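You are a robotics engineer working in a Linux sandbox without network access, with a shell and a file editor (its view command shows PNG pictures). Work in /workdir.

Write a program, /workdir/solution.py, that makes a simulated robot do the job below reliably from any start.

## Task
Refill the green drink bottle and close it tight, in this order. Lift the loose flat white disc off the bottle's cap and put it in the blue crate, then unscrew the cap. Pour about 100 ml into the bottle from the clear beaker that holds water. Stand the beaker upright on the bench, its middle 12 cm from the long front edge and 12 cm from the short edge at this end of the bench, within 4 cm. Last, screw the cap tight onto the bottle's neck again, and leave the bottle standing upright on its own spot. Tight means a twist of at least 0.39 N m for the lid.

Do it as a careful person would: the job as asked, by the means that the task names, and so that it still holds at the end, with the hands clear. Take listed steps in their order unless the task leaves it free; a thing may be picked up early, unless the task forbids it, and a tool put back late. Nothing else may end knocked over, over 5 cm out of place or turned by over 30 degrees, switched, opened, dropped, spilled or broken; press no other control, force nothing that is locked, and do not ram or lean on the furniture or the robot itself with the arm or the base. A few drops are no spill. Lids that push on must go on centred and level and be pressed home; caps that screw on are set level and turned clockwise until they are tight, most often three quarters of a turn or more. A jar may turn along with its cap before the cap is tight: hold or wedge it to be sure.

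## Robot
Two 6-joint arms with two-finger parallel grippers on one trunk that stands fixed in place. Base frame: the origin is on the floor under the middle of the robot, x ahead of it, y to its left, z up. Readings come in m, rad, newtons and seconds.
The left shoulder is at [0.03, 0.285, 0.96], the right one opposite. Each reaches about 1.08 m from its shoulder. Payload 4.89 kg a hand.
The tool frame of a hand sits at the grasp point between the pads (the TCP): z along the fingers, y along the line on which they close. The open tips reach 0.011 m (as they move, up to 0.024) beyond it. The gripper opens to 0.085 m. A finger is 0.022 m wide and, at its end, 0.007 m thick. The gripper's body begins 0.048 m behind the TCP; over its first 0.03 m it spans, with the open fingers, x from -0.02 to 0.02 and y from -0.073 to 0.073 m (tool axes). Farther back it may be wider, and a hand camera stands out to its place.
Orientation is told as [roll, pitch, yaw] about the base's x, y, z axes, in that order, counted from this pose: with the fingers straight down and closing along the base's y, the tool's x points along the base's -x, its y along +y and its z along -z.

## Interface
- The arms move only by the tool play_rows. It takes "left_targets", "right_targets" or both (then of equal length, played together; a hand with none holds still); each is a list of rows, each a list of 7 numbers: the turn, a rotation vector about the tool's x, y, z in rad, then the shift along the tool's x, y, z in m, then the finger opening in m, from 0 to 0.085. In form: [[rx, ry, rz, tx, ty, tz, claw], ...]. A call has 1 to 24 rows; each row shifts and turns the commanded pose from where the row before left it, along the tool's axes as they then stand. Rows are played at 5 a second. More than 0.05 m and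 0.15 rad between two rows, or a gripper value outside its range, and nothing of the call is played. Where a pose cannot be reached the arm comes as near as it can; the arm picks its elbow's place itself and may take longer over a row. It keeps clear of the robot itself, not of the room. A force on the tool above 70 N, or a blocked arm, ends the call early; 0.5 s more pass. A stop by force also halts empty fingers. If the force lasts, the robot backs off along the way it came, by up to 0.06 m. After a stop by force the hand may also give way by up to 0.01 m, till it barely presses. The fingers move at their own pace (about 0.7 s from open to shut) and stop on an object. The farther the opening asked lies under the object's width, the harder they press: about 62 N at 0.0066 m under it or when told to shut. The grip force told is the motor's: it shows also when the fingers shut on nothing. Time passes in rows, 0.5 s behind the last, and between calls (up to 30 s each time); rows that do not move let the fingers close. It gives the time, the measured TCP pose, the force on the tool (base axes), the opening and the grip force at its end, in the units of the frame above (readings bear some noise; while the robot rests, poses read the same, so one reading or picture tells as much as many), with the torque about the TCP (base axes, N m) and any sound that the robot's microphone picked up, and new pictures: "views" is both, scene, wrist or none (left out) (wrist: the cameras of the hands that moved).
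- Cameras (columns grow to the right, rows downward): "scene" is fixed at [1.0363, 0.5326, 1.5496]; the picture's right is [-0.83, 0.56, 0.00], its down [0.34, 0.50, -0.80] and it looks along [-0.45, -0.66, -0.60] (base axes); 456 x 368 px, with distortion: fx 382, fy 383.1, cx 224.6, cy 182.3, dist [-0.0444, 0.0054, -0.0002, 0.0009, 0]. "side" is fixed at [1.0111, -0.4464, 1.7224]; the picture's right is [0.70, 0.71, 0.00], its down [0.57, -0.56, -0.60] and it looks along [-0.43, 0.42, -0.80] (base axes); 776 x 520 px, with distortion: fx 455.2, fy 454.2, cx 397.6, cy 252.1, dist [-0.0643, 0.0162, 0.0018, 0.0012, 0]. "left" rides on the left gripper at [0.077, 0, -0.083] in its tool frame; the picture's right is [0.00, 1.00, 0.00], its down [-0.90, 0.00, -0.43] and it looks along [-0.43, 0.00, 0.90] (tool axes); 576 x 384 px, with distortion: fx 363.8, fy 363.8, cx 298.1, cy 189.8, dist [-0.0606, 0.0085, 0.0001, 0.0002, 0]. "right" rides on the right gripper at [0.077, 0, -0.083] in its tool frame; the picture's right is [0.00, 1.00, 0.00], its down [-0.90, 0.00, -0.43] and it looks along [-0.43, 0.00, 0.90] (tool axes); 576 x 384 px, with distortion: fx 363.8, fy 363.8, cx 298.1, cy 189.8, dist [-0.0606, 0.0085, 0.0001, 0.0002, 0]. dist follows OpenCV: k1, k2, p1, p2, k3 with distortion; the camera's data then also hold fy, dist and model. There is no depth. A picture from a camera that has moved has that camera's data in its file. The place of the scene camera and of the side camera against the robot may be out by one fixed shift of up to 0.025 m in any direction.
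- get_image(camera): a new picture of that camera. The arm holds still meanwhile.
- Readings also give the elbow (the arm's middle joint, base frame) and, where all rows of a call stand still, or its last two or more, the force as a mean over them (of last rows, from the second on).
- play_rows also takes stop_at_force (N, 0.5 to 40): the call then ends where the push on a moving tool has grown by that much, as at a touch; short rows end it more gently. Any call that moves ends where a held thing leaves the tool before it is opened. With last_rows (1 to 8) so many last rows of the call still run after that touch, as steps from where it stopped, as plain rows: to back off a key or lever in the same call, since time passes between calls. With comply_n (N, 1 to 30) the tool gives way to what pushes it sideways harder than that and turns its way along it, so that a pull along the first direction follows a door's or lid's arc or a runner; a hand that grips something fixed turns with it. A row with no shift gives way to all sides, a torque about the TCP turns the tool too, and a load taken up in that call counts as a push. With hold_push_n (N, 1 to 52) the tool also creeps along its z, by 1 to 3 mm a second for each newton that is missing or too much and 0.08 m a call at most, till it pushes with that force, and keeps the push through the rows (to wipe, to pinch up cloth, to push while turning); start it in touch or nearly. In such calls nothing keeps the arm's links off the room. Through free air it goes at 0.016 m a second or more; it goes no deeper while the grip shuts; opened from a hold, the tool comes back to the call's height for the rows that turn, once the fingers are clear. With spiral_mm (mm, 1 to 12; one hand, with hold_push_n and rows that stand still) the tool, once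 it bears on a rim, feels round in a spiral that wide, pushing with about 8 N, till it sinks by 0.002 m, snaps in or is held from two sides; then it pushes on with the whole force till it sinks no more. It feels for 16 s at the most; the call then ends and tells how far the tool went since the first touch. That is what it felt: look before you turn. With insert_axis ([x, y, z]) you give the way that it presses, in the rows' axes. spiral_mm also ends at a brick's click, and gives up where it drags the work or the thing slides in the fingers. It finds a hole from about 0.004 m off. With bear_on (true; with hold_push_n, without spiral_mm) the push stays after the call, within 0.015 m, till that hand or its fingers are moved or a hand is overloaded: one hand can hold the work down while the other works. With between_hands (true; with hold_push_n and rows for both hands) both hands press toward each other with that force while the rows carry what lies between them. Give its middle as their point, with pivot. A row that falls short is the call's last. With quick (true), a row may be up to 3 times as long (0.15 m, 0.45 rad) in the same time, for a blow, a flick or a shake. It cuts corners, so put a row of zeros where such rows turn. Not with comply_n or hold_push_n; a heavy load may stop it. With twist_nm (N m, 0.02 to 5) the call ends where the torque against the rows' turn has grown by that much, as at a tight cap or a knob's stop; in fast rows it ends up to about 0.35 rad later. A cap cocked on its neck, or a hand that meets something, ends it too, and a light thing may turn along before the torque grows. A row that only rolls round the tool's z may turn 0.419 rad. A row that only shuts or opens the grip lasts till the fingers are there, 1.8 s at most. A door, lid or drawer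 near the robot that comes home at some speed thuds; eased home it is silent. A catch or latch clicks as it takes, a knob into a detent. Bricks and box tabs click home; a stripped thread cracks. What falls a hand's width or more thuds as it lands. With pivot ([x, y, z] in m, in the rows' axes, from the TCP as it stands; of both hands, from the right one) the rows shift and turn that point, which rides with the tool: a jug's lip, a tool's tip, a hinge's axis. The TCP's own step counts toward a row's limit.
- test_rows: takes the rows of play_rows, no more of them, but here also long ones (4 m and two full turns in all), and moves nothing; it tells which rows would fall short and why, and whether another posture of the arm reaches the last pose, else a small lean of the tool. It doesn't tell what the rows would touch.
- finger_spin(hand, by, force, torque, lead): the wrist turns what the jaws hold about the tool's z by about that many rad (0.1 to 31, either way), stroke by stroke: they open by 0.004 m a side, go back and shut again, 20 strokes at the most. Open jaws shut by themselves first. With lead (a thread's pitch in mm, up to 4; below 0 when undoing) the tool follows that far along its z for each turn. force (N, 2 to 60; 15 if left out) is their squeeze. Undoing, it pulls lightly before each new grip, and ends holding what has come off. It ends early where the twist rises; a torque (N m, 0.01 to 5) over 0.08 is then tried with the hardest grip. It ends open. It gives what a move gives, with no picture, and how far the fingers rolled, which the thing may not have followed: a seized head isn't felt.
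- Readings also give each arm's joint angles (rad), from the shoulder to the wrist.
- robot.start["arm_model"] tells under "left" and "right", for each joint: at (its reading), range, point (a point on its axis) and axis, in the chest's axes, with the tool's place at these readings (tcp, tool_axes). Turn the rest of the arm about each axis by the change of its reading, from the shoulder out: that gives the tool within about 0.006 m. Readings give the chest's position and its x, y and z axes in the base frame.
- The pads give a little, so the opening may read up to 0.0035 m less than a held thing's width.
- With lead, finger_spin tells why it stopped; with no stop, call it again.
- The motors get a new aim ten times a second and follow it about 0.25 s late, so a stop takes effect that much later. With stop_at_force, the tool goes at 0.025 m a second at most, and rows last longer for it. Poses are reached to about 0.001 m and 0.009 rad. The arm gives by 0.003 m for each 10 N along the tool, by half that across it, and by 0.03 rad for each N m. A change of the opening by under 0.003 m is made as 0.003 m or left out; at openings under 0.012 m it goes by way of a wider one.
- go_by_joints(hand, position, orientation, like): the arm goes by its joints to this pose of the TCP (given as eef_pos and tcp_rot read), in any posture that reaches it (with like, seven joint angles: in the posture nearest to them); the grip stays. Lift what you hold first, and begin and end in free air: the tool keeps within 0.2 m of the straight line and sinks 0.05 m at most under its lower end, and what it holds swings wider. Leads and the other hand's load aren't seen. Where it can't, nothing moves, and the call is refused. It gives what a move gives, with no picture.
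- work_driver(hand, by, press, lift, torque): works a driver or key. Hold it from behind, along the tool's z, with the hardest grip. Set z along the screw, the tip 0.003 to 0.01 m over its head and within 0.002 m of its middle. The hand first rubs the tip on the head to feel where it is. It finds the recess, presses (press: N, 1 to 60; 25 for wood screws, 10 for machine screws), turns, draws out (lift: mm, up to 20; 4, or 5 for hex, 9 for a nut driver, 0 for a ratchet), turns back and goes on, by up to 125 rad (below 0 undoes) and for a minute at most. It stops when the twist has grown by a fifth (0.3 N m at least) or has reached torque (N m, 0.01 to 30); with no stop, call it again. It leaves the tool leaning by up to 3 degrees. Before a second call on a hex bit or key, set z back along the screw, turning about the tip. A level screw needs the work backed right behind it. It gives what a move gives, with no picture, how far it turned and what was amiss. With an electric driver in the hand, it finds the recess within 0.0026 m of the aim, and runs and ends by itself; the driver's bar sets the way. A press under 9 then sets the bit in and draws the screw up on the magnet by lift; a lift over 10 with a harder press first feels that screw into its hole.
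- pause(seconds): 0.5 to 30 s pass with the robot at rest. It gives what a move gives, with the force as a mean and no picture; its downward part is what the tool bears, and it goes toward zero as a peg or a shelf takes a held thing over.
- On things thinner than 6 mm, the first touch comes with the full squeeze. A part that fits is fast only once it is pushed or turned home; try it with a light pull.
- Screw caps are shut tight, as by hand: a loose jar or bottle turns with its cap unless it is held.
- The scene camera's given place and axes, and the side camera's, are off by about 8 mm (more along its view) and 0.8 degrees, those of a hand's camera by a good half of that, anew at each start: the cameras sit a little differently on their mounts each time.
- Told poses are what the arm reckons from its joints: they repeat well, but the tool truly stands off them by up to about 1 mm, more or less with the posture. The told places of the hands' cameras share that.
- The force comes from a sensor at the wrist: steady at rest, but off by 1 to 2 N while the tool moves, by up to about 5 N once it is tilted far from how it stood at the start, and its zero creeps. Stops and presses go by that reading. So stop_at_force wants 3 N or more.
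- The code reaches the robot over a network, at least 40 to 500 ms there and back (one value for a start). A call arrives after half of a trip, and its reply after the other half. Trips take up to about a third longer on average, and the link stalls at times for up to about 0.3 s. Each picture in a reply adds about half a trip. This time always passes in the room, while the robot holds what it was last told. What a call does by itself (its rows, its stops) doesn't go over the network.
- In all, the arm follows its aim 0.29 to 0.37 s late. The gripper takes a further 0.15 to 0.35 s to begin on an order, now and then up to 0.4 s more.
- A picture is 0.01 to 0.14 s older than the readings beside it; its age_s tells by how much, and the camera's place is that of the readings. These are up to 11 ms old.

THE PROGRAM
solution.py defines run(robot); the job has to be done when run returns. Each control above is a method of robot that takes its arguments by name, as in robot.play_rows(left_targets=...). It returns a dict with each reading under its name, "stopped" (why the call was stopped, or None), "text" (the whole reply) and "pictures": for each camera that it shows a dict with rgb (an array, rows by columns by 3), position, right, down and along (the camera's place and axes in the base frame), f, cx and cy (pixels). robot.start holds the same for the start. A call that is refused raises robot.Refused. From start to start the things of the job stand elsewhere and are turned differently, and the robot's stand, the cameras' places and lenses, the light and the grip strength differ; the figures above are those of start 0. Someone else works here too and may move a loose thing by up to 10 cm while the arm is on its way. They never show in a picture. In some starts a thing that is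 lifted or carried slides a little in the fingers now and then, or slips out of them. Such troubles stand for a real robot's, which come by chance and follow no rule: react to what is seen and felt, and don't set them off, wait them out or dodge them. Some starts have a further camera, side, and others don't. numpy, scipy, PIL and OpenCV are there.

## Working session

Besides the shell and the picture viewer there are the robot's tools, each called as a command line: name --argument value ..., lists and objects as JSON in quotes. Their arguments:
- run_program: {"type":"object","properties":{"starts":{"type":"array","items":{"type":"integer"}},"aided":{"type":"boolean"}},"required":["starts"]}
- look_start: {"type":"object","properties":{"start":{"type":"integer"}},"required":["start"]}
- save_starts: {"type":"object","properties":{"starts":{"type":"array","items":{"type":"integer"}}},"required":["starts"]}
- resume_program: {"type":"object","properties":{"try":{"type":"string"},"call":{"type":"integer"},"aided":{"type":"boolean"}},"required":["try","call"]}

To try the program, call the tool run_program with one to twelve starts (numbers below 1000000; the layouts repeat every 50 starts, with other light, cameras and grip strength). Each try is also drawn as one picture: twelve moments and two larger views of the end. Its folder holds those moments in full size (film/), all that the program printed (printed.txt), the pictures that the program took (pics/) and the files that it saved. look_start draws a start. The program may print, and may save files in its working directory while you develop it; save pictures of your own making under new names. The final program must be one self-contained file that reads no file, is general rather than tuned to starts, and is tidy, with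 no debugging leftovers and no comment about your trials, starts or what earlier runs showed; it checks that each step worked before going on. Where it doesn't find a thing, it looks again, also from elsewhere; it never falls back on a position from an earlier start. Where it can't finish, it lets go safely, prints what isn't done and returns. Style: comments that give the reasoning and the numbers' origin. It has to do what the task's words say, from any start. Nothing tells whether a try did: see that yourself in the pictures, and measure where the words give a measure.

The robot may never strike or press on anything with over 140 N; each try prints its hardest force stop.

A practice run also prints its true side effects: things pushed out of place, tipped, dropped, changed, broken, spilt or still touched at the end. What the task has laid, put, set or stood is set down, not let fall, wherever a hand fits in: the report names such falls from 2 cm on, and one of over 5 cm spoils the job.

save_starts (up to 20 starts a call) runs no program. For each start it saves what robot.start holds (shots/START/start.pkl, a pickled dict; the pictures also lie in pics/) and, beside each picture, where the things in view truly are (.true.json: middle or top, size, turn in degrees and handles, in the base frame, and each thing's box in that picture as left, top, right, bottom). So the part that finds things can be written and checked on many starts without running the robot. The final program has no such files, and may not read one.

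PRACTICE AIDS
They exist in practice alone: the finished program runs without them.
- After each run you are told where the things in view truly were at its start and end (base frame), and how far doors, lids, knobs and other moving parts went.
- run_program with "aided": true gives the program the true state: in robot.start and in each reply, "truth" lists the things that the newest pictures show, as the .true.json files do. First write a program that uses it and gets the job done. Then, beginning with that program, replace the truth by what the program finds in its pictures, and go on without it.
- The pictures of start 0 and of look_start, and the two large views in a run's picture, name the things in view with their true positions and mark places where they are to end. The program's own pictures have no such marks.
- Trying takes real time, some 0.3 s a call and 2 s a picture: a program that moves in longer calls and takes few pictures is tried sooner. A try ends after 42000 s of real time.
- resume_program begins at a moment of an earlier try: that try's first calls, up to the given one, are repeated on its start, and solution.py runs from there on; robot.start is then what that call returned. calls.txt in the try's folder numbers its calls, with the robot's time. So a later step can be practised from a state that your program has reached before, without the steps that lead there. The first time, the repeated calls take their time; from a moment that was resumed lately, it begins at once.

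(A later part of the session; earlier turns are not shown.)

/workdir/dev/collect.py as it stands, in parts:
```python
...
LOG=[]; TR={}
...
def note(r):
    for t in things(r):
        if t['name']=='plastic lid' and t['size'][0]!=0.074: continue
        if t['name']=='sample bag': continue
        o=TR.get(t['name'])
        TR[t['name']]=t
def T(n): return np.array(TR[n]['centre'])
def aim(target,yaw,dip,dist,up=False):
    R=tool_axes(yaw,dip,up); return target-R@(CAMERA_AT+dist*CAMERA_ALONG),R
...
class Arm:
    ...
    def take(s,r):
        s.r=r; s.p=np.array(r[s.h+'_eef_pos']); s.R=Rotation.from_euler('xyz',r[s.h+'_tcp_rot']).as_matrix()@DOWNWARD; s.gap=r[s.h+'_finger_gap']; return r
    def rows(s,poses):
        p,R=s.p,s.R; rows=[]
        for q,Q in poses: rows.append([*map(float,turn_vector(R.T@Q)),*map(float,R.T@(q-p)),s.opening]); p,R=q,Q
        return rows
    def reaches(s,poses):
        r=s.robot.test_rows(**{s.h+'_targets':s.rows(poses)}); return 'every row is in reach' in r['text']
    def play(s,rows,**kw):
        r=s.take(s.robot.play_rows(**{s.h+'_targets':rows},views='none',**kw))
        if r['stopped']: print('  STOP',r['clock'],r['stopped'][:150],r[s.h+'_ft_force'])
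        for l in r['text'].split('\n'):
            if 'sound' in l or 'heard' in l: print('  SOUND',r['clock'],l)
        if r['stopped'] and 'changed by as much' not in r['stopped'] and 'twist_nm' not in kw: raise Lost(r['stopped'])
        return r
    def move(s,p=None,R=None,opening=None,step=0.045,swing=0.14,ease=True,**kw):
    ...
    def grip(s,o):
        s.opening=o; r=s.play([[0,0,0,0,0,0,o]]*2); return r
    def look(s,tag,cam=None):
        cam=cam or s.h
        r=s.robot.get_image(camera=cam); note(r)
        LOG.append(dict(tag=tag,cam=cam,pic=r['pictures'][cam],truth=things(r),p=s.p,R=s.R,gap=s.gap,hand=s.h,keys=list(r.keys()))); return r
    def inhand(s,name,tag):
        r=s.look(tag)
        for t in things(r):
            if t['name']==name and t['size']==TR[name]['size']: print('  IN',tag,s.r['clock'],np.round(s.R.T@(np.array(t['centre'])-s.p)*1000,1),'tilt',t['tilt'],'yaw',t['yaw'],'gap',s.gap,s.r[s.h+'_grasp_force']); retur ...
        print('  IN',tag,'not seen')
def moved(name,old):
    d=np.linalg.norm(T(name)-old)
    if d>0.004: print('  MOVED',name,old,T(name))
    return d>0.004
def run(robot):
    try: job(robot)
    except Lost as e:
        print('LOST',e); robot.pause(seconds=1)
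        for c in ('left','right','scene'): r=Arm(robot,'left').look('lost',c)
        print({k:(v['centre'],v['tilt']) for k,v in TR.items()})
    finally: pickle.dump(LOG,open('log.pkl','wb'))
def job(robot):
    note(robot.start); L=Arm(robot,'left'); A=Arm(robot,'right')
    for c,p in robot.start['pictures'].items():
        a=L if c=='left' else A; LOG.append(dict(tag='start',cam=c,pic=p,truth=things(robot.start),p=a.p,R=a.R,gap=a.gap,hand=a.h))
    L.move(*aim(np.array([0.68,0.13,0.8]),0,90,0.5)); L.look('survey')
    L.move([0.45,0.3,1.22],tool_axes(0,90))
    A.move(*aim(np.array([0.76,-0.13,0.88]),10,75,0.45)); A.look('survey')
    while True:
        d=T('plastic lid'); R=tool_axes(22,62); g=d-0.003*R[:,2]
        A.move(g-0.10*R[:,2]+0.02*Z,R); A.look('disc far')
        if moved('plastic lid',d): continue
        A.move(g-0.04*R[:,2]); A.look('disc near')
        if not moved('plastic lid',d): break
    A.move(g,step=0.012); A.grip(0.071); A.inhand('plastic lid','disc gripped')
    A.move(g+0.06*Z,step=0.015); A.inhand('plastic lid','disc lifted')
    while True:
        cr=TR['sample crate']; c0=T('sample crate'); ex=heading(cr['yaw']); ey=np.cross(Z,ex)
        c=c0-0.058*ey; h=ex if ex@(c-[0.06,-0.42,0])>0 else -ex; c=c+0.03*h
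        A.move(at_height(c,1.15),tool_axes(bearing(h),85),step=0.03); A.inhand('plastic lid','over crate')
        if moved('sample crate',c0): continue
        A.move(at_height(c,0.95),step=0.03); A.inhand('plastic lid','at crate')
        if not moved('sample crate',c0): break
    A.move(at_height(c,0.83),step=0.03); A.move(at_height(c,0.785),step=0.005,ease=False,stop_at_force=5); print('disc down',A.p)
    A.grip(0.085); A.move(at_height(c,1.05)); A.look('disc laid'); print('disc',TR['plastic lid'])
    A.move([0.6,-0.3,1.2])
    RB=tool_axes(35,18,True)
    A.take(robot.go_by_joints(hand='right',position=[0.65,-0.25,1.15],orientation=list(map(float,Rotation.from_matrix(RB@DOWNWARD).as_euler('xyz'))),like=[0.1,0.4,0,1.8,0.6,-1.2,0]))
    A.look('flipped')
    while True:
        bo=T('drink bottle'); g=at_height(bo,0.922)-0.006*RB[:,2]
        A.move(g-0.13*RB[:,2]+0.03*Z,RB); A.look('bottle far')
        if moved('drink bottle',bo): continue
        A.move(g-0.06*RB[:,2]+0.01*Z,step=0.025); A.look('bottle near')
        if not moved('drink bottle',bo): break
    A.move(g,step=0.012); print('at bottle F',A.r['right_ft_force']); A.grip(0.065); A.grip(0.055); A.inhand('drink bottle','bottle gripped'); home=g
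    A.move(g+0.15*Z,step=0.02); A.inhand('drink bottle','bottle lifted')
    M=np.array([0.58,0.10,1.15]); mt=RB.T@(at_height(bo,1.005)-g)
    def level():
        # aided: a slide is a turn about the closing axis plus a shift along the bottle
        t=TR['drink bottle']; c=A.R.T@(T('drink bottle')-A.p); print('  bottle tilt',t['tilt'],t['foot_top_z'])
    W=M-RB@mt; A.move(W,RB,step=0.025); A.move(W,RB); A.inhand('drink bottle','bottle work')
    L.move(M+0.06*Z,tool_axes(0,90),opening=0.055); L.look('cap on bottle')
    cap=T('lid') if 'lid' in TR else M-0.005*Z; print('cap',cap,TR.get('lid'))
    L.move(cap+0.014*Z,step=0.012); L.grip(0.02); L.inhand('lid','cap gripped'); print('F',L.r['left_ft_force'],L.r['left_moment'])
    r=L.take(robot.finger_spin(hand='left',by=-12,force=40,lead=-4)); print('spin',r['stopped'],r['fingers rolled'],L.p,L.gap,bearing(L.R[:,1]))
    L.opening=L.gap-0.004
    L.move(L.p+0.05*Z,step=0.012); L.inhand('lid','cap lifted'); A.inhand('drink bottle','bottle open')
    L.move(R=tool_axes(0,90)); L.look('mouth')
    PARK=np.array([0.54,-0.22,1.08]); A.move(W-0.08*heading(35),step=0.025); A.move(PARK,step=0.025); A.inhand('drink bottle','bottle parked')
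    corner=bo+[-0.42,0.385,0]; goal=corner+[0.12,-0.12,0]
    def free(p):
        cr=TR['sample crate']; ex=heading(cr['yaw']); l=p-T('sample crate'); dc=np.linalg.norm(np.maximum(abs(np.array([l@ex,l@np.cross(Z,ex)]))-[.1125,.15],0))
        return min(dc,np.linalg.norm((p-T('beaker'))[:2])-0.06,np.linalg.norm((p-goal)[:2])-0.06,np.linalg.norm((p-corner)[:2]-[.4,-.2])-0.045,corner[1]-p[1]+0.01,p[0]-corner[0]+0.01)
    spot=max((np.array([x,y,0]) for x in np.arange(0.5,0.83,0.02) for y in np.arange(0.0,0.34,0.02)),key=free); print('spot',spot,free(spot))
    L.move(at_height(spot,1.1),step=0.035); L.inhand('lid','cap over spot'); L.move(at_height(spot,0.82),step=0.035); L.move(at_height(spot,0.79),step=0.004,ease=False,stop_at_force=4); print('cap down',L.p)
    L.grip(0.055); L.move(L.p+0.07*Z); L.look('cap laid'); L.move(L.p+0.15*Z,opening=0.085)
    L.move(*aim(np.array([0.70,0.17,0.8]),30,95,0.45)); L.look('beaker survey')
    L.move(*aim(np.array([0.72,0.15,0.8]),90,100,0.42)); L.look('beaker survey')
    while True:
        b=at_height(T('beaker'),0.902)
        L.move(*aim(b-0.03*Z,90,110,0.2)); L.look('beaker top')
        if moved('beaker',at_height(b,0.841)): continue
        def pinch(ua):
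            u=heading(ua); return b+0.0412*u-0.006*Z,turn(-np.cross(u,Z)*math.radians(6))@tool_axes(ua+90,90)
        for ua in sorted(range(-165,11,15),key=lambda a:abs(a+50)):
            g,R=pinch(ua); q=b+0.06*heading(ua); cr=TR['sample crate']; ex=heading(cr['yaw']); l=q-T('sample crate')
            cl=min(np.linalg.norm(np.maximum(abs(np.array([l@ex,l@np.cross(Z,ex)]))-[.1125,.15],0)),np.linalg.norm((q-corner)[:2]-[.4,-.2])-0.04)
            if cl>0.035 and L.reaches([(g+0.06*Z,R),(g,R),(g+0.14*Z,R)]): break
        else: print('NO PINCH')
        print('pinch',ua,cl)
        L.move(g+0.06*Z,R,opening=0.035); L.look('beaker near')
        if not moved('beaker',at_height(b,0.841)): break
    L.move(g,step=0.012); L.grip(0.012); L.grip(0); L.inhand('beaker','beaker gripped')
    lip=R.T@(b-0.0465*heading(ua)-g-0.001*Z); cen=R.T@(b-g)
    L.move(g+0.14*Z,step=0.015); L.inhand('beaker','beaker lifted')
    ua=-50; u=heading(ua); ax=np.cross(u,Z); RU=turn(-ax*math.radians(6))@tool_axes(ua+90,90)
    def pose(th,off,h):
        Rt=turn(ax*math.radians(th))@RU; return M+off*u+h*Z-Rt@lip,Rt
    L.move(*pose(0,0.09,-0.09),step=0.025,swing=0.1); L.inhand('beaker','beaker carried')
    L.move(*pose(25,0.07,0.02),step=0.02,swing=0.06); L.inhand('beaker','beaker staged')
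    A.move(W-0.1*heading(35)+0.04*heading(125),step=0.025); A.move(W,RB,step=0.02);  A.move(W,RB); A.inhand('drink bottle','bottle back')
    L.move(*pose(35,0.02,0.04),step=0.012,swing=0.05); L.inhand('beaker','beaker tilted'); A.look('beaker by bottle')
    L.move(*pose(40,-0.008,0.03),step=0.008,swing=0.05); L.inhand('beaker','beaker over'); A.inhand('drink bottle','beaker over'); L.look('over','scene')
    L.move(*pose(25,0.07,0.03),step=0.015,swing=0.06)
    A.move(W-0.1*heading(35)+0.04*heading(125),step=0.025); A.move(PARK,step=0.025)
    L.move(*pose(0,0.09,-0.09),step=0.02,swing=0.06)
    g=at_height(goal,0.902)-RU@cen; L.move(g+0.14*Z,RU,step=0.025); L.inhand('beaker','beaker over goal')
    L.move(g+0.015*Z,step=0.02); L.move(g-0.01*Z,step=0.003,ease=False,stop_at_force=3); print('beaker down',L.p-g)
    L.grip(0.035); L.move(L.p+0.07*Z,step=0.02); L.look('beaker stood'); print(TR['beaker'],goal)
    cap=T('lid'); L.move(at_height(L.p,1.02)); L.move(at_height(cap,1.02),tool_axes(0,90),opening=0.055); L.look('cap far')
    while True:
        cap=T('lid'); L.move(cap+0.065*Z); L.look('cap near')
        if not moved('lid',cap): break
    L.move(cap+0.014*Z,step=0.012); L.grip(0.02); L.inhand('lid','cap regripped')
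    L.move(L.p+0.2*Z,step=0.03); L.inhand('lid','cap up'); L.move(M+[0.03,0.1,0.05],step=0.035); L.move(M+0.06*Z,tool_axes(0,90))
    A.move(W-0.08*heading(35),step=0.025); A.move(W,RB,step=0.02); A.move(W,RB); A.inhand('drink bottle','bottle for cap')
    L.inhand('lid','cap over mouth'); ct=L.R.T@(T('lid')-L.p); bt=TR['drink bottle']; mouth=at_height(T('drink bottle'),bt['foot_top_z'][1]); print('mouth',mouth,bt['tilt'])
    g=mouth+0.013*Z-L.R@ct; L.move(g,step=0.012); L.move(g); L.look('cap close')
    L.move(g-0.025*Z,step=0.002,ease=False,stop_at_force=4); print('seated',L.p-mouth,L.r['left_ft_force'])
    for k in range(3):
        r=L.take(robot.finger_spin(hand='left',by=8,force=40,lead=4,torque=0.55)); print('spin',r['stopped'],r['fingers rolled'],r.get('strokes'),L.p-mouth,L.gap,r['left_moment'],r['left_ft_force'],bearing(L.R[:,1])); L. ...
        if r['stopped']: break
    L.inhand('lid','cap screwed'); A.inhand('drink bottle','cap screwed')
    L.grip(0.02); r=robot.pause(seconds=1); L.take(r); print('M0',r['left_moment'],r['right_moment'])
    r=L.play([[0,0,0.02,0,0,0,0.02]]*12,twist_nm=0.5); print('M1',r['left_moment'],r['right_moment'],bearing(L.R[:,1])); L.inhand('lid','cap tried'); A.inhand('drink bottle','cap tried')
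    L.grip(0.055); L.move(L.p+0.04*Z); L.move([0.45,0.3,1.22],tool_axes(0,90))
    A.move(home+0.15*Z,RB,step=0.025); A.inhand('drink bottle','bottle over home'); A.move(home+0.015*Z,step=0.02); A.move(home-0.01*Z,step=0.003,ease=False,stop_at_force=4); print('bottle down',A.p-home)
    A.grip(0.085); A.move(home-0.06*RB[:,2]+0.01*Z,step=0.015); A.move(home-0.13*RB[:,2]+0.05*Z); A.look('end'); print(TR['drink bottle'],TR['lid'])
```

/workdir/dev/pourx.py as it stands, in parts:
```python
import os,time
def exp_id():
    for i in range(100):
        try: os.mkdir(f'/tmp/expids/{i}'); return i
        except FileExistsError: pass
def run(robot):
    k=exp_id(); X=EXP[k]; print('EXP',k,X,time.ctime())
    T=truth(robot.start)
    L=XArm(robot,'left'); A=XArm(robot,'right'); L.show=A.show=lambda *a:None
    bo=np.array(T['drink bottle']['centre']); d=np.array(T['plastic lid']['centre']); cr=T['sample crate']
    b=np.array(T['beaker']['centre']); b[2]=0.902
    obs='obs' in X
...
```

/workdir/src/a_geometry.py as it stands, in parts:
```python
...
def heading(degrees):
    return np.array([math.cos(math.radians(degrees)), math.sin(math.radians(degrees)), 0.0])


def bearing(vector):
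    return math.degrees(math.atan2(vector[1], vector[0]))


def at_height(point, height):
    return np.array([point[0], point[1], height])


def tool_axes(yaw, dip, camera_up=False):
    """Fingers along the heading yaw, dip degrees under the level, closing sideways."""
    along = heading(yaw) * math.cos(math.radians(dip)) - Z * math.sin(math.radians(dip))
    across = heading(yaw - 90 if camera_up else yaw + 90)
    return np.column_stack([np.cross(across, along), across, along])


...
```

View /tmp/m.png

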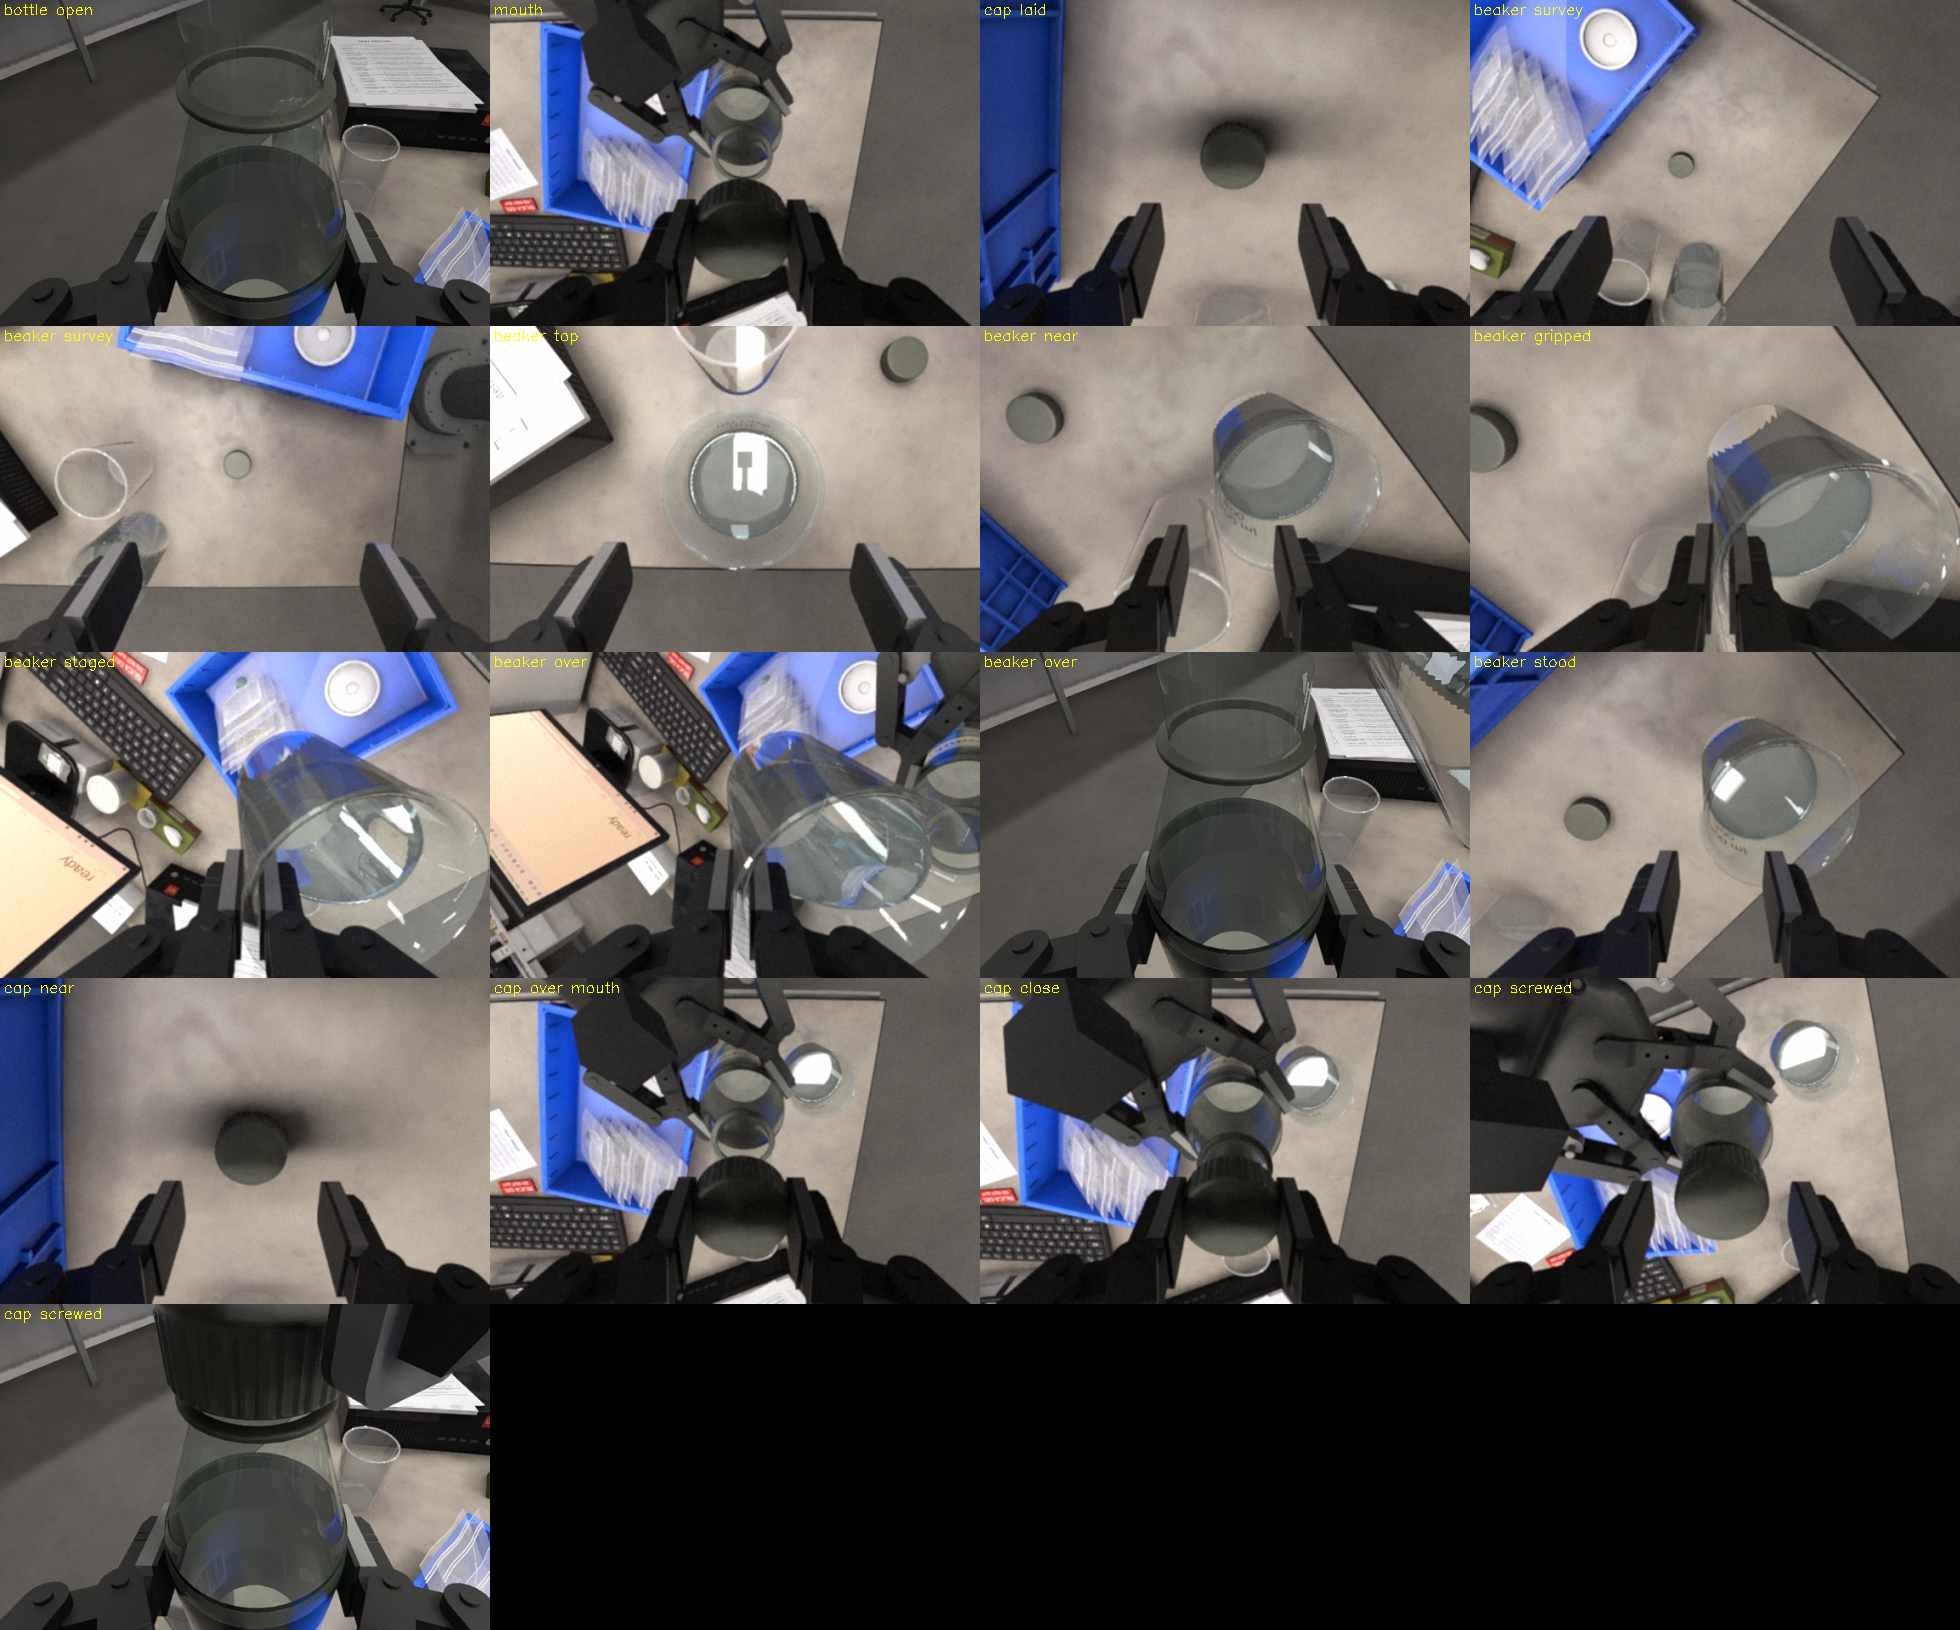

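```bash
cd /workdir; python3 - <<'E'
s=open('dev/collect.py').read()
s=s.replace("if t['name']=='sample bag': continue","if t['name']=='sample bag' or (t['name']=='lid' and t['size'][0]>0.05): continue")
s=s.replace("if r['stopped']: print('  STOP'","if r['stopped'] and 'changed by as much' not in r['stopped']: print('  STOP'")
s=s.replace("""print({k:(v['centre'],v['tilt']) for k,v in TR.items()})""","""print({k:(v['centre'],v.get('tilt')) for k,v in TR.items()})""")
s=s.replace("def job(robot):\n","""def exp_id():
    import os
    for i in range(100):
        try: os.mkdir(f'/tmp/expids/{i}'); return i
        except FileExistsError: pass
def lost(a,name):
    a.take(a.robot.pause(seconds=1)); p=a.p; a.grip(0.085 if name!='beaker' else 0.035); a.look('lost '+name); a.look('lost','scene'); print('  DROP',name,'hand',p,TR[name]['centre'],TR[name]['tilt'])
def job(robot):
    K=exp_id(); CLAW=[0.055,0.052,0.049,0.045][K%4]; print('EXP',K,CLAW)
""")
s=s.replace("""    while True:
        d=T('plastic lid'); R=tool_axes(22,62); g=d-0.003*R[:,2]""","""    while True:
        d=T('plastic lid'); R=tool_axes(22,62); g=d-0.003*R[:,2]""")
s=s.replace("""        if not moved('plastic lid',d): break
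    A.move(g,step=0.012); A.grip(0.071); A.inhand('plastic lid','disc gripped')
    A.move(g+0.06*Z,step=0.015); A.inhand('plastic lid','disc lifted')
""","""        if moved('plastic lid',d): continue
        A.move(g,step=0.012); A.grip(0.071); A.inhand('plastic lid','disc gripped')
        try: A.move(g+0.06*Z,step=0.015); A.inhand('plastic lid','disc lifted'); break
        except Lost:
            lost(A,'plastic lid')
            if T('plastic lid')[2]<1: raise
""")
s=s.replace("""        if not moved('drink bottle',bo): break
    A.move(g,step=0.012); print('at bottle F',A.r['right_ft_force']); A.grip(0.065); A.grip(0.055); A.inhand('drink bottle','bottle gripped'); home=g
    A.move(g+0.15*Z,step=0.02); A.inhand('drink bottle','bottle lifted')
""","""        if moved('drink bottle',bo): continue
        A.move(g,step=0.012); A.grip(0.065); A.grip(CLAW); A.inhand('drink bottle','bottle gripped'); home=g
        try: A.move(g+0.15*Z,step=0.02); A.inhand('drink bottle','bottle lifted'); break
        except Lost:
            lost(A,'drink bottle'); A.move(A.p-0.08*RB[:,2],step=0.02); A.look('lost')
            if TR['drink bottle']['tilt']>5: raise
""")
s=s.replace("""        if not moved('beaker',at_height(b,0.841)): break
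    L.move(g,step=0.012); L.grip(0.012); L.grip(0); L.inhand('beaker','beaker gripped')
    lip=R.T@(b-0.0465*heading(ua)-g-0.001*Z); cen=R.T@(b-g)
    L.move(g+0.14*Z,step=0.015); L.inhand('beaker','beaker lifted')
""","""        if moved('beaker',at_height(b,0.841)): L.grip(0.085); continue
        L.move(g,step=0.012); L.grip(0.012); L.grip(0); L.inhand('beaker','beaker gripped')
        lip=R.T@(b-0.0465*heading(ua)-g-0.001*Z); cen=R.T@(b-g)
        try: L.move(g+0.14*Z,step=0.015); L.inhand('beaker','beaker lifted'); break
        except Lost:
            lost(L,'beaker'); L.move(at_height(L.p,1.0)); L.grip(0.085)
            if TR['beaker']['tilt']>5: raise
""")
s=s.replace("""    L.move(*aim(np.array([0.70,0.17,0.8]),30,95,0.45)); L.look('beaker survey')
    L.move(*aim(np.array([0.72,0.15,0.8]),90,100,0.42)); L.look('beaker survey')
""","""    L.move(*aim(np.array([0.77,0.21,0.8]),0,100,0.42)); L.look('beaker survey')
""")
s=s.replace("L.move(M+0.06*Z,tool_axes(0,90),opening=0.055); L.look('cap on bottle')","L.move(M+0.06*Z,tool_axes(-60,90),opening=0.055); L.look('cap on bottle')")
s=s.replace("L.opening=L.gap-0.004","L.grip(0.02)")
s=s.replace("L.move(R=tool_axes(0,90)); L.look('mouth')","print('yaw',bearing(L.R[:,1])-90,L.r['left_joint angles'][6]); L.move(R=tool_axes(40,90)); L.look('mouth')")
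s=s.replace("""        if not moved('lid',cap): break
    L.move(cap+0.014*Z,step=0.012); L.grip(0.02); L.inhand('lid','cap regripped')
    L.move(L.p+0.2*Z,step=0.03); L.inhand('lid','cap up'); L.move(M+[0.03,0.1,0.05],step=0.035); L.move(M+0.06*Z,tool_axes(0,90))
""","""        if moved('lid',cap): continue
        L.move(cap+0.014*Z,step=0.012); L.grip(0.02); L.inhand('lid','cap regripped')
        try: L.move(L.p+0.2*Z,step=0.03); L.inhand('lid','cap up'); break
        except Lost:
            lost(L,'lid'); L.move(at_height(L.p,1.02),opening=0.055); L.look('cap far')
            if TR['lid']['tilt']>5: raise
    L.move(M+[0.03,0.1,0.05],step=0.035); L.move(M+0.06*Z,tool_axes(100,90))
""")
a=s.index("    for k in range(3):\n        r=L.take(robot.finger_spin"); b=s.index("    L.inhand('lid','cap screwed')")
s=s[:a]+"""    def state(tag):
        r=L.r; print(tag,'yaw',round(bearing(L.R[:,1])-90),'z',round((L.p-mouth)[2]*1000,1),'F',r['left_ft_force'],'M',r['left_moment'][2],r['right_moment'][2])
    L.play([[0,0,0,0,0,0,0.02]]*4,hold_push_n=6); state('pressed')
    if K%2:
        for k in range(8): r=L.play([[0,0,0.175,0,0,0,0.02]]*3,hold_push_n=6,twist_nm=0.15); state('turn')
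        L.grip(0.048); L.move(R=tool_axes(-30,90)); L.move(R=tool_axes(80,90)); L.grip(0.02)
        for k in range(25):
            r=L.play([[0,0,0.04,0,0,0,0.02]]*4,twist_nm=0.3); state('turn')
            if abs(r['left_moment'][2])>0.45 or r['stopped']: break
    else:
        r=L.play([[0,0,0.175,0,0,0,0.02]]*16,hold_push_n=6,twist_nm=0.15); state('turn')
    L.inhand('lid','cap started'); A.inhand('drink bottle','cap started')
    for k in range(3):
        r=L.take(robot.finger_spin(hand='left',by=8,force=30,lead=4,torque=0.55)); print('spin',r['clock'],r['stopped'],r['fingers rolled'],r.get('strokes'),L.p-mouth); L.opening=L.gap
        if r['stopped']: break
"""+s[b:]
s=s.replace("'tilt',t['tilt'],'yaw',t['yaw'],'gap',s.gap,s.r[s.h+'_grasp_force']); return","'tilt',t['tilt'],'yaw',t['yaw'],'gap',s.gap,s.r[s.h+'_grasp_force']); return")
s=s.replace("finally: pickle.dump(LOG,open('log.pkl','wb'))","finally: pickle.dump(LOG,open('log.pkl','wb')); print('.\\n'*1500)")
s=s.replace("""s.robot.test_rows(**{s.h+'_targets':s.rows(poses)}); return""","""s.robot.test_rows(**{s.h+'_targets':s.rows(poses)}); print({k:v for k,v in r.items() if k!='truth'}); return""")
open('dev/collect.py','w').write(s)
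E
sed -i "s/print('.\\\\n'\*1500)/print(' '*1500)/" dev/collect.py; grep -n "1500" dev/collect.py; cat src/a_geometry.py dev/collect.py > solution.py; python3 -c "import ast;ast.parse(open('/workdir/solution.py').read())"; rm -rf /tmp/expids; mkdir -m 777 /tmp/expids
```

```text
69:    finally: pickle.dump(LOG,open('log.pkl','wb')); print(' '*1500)
```

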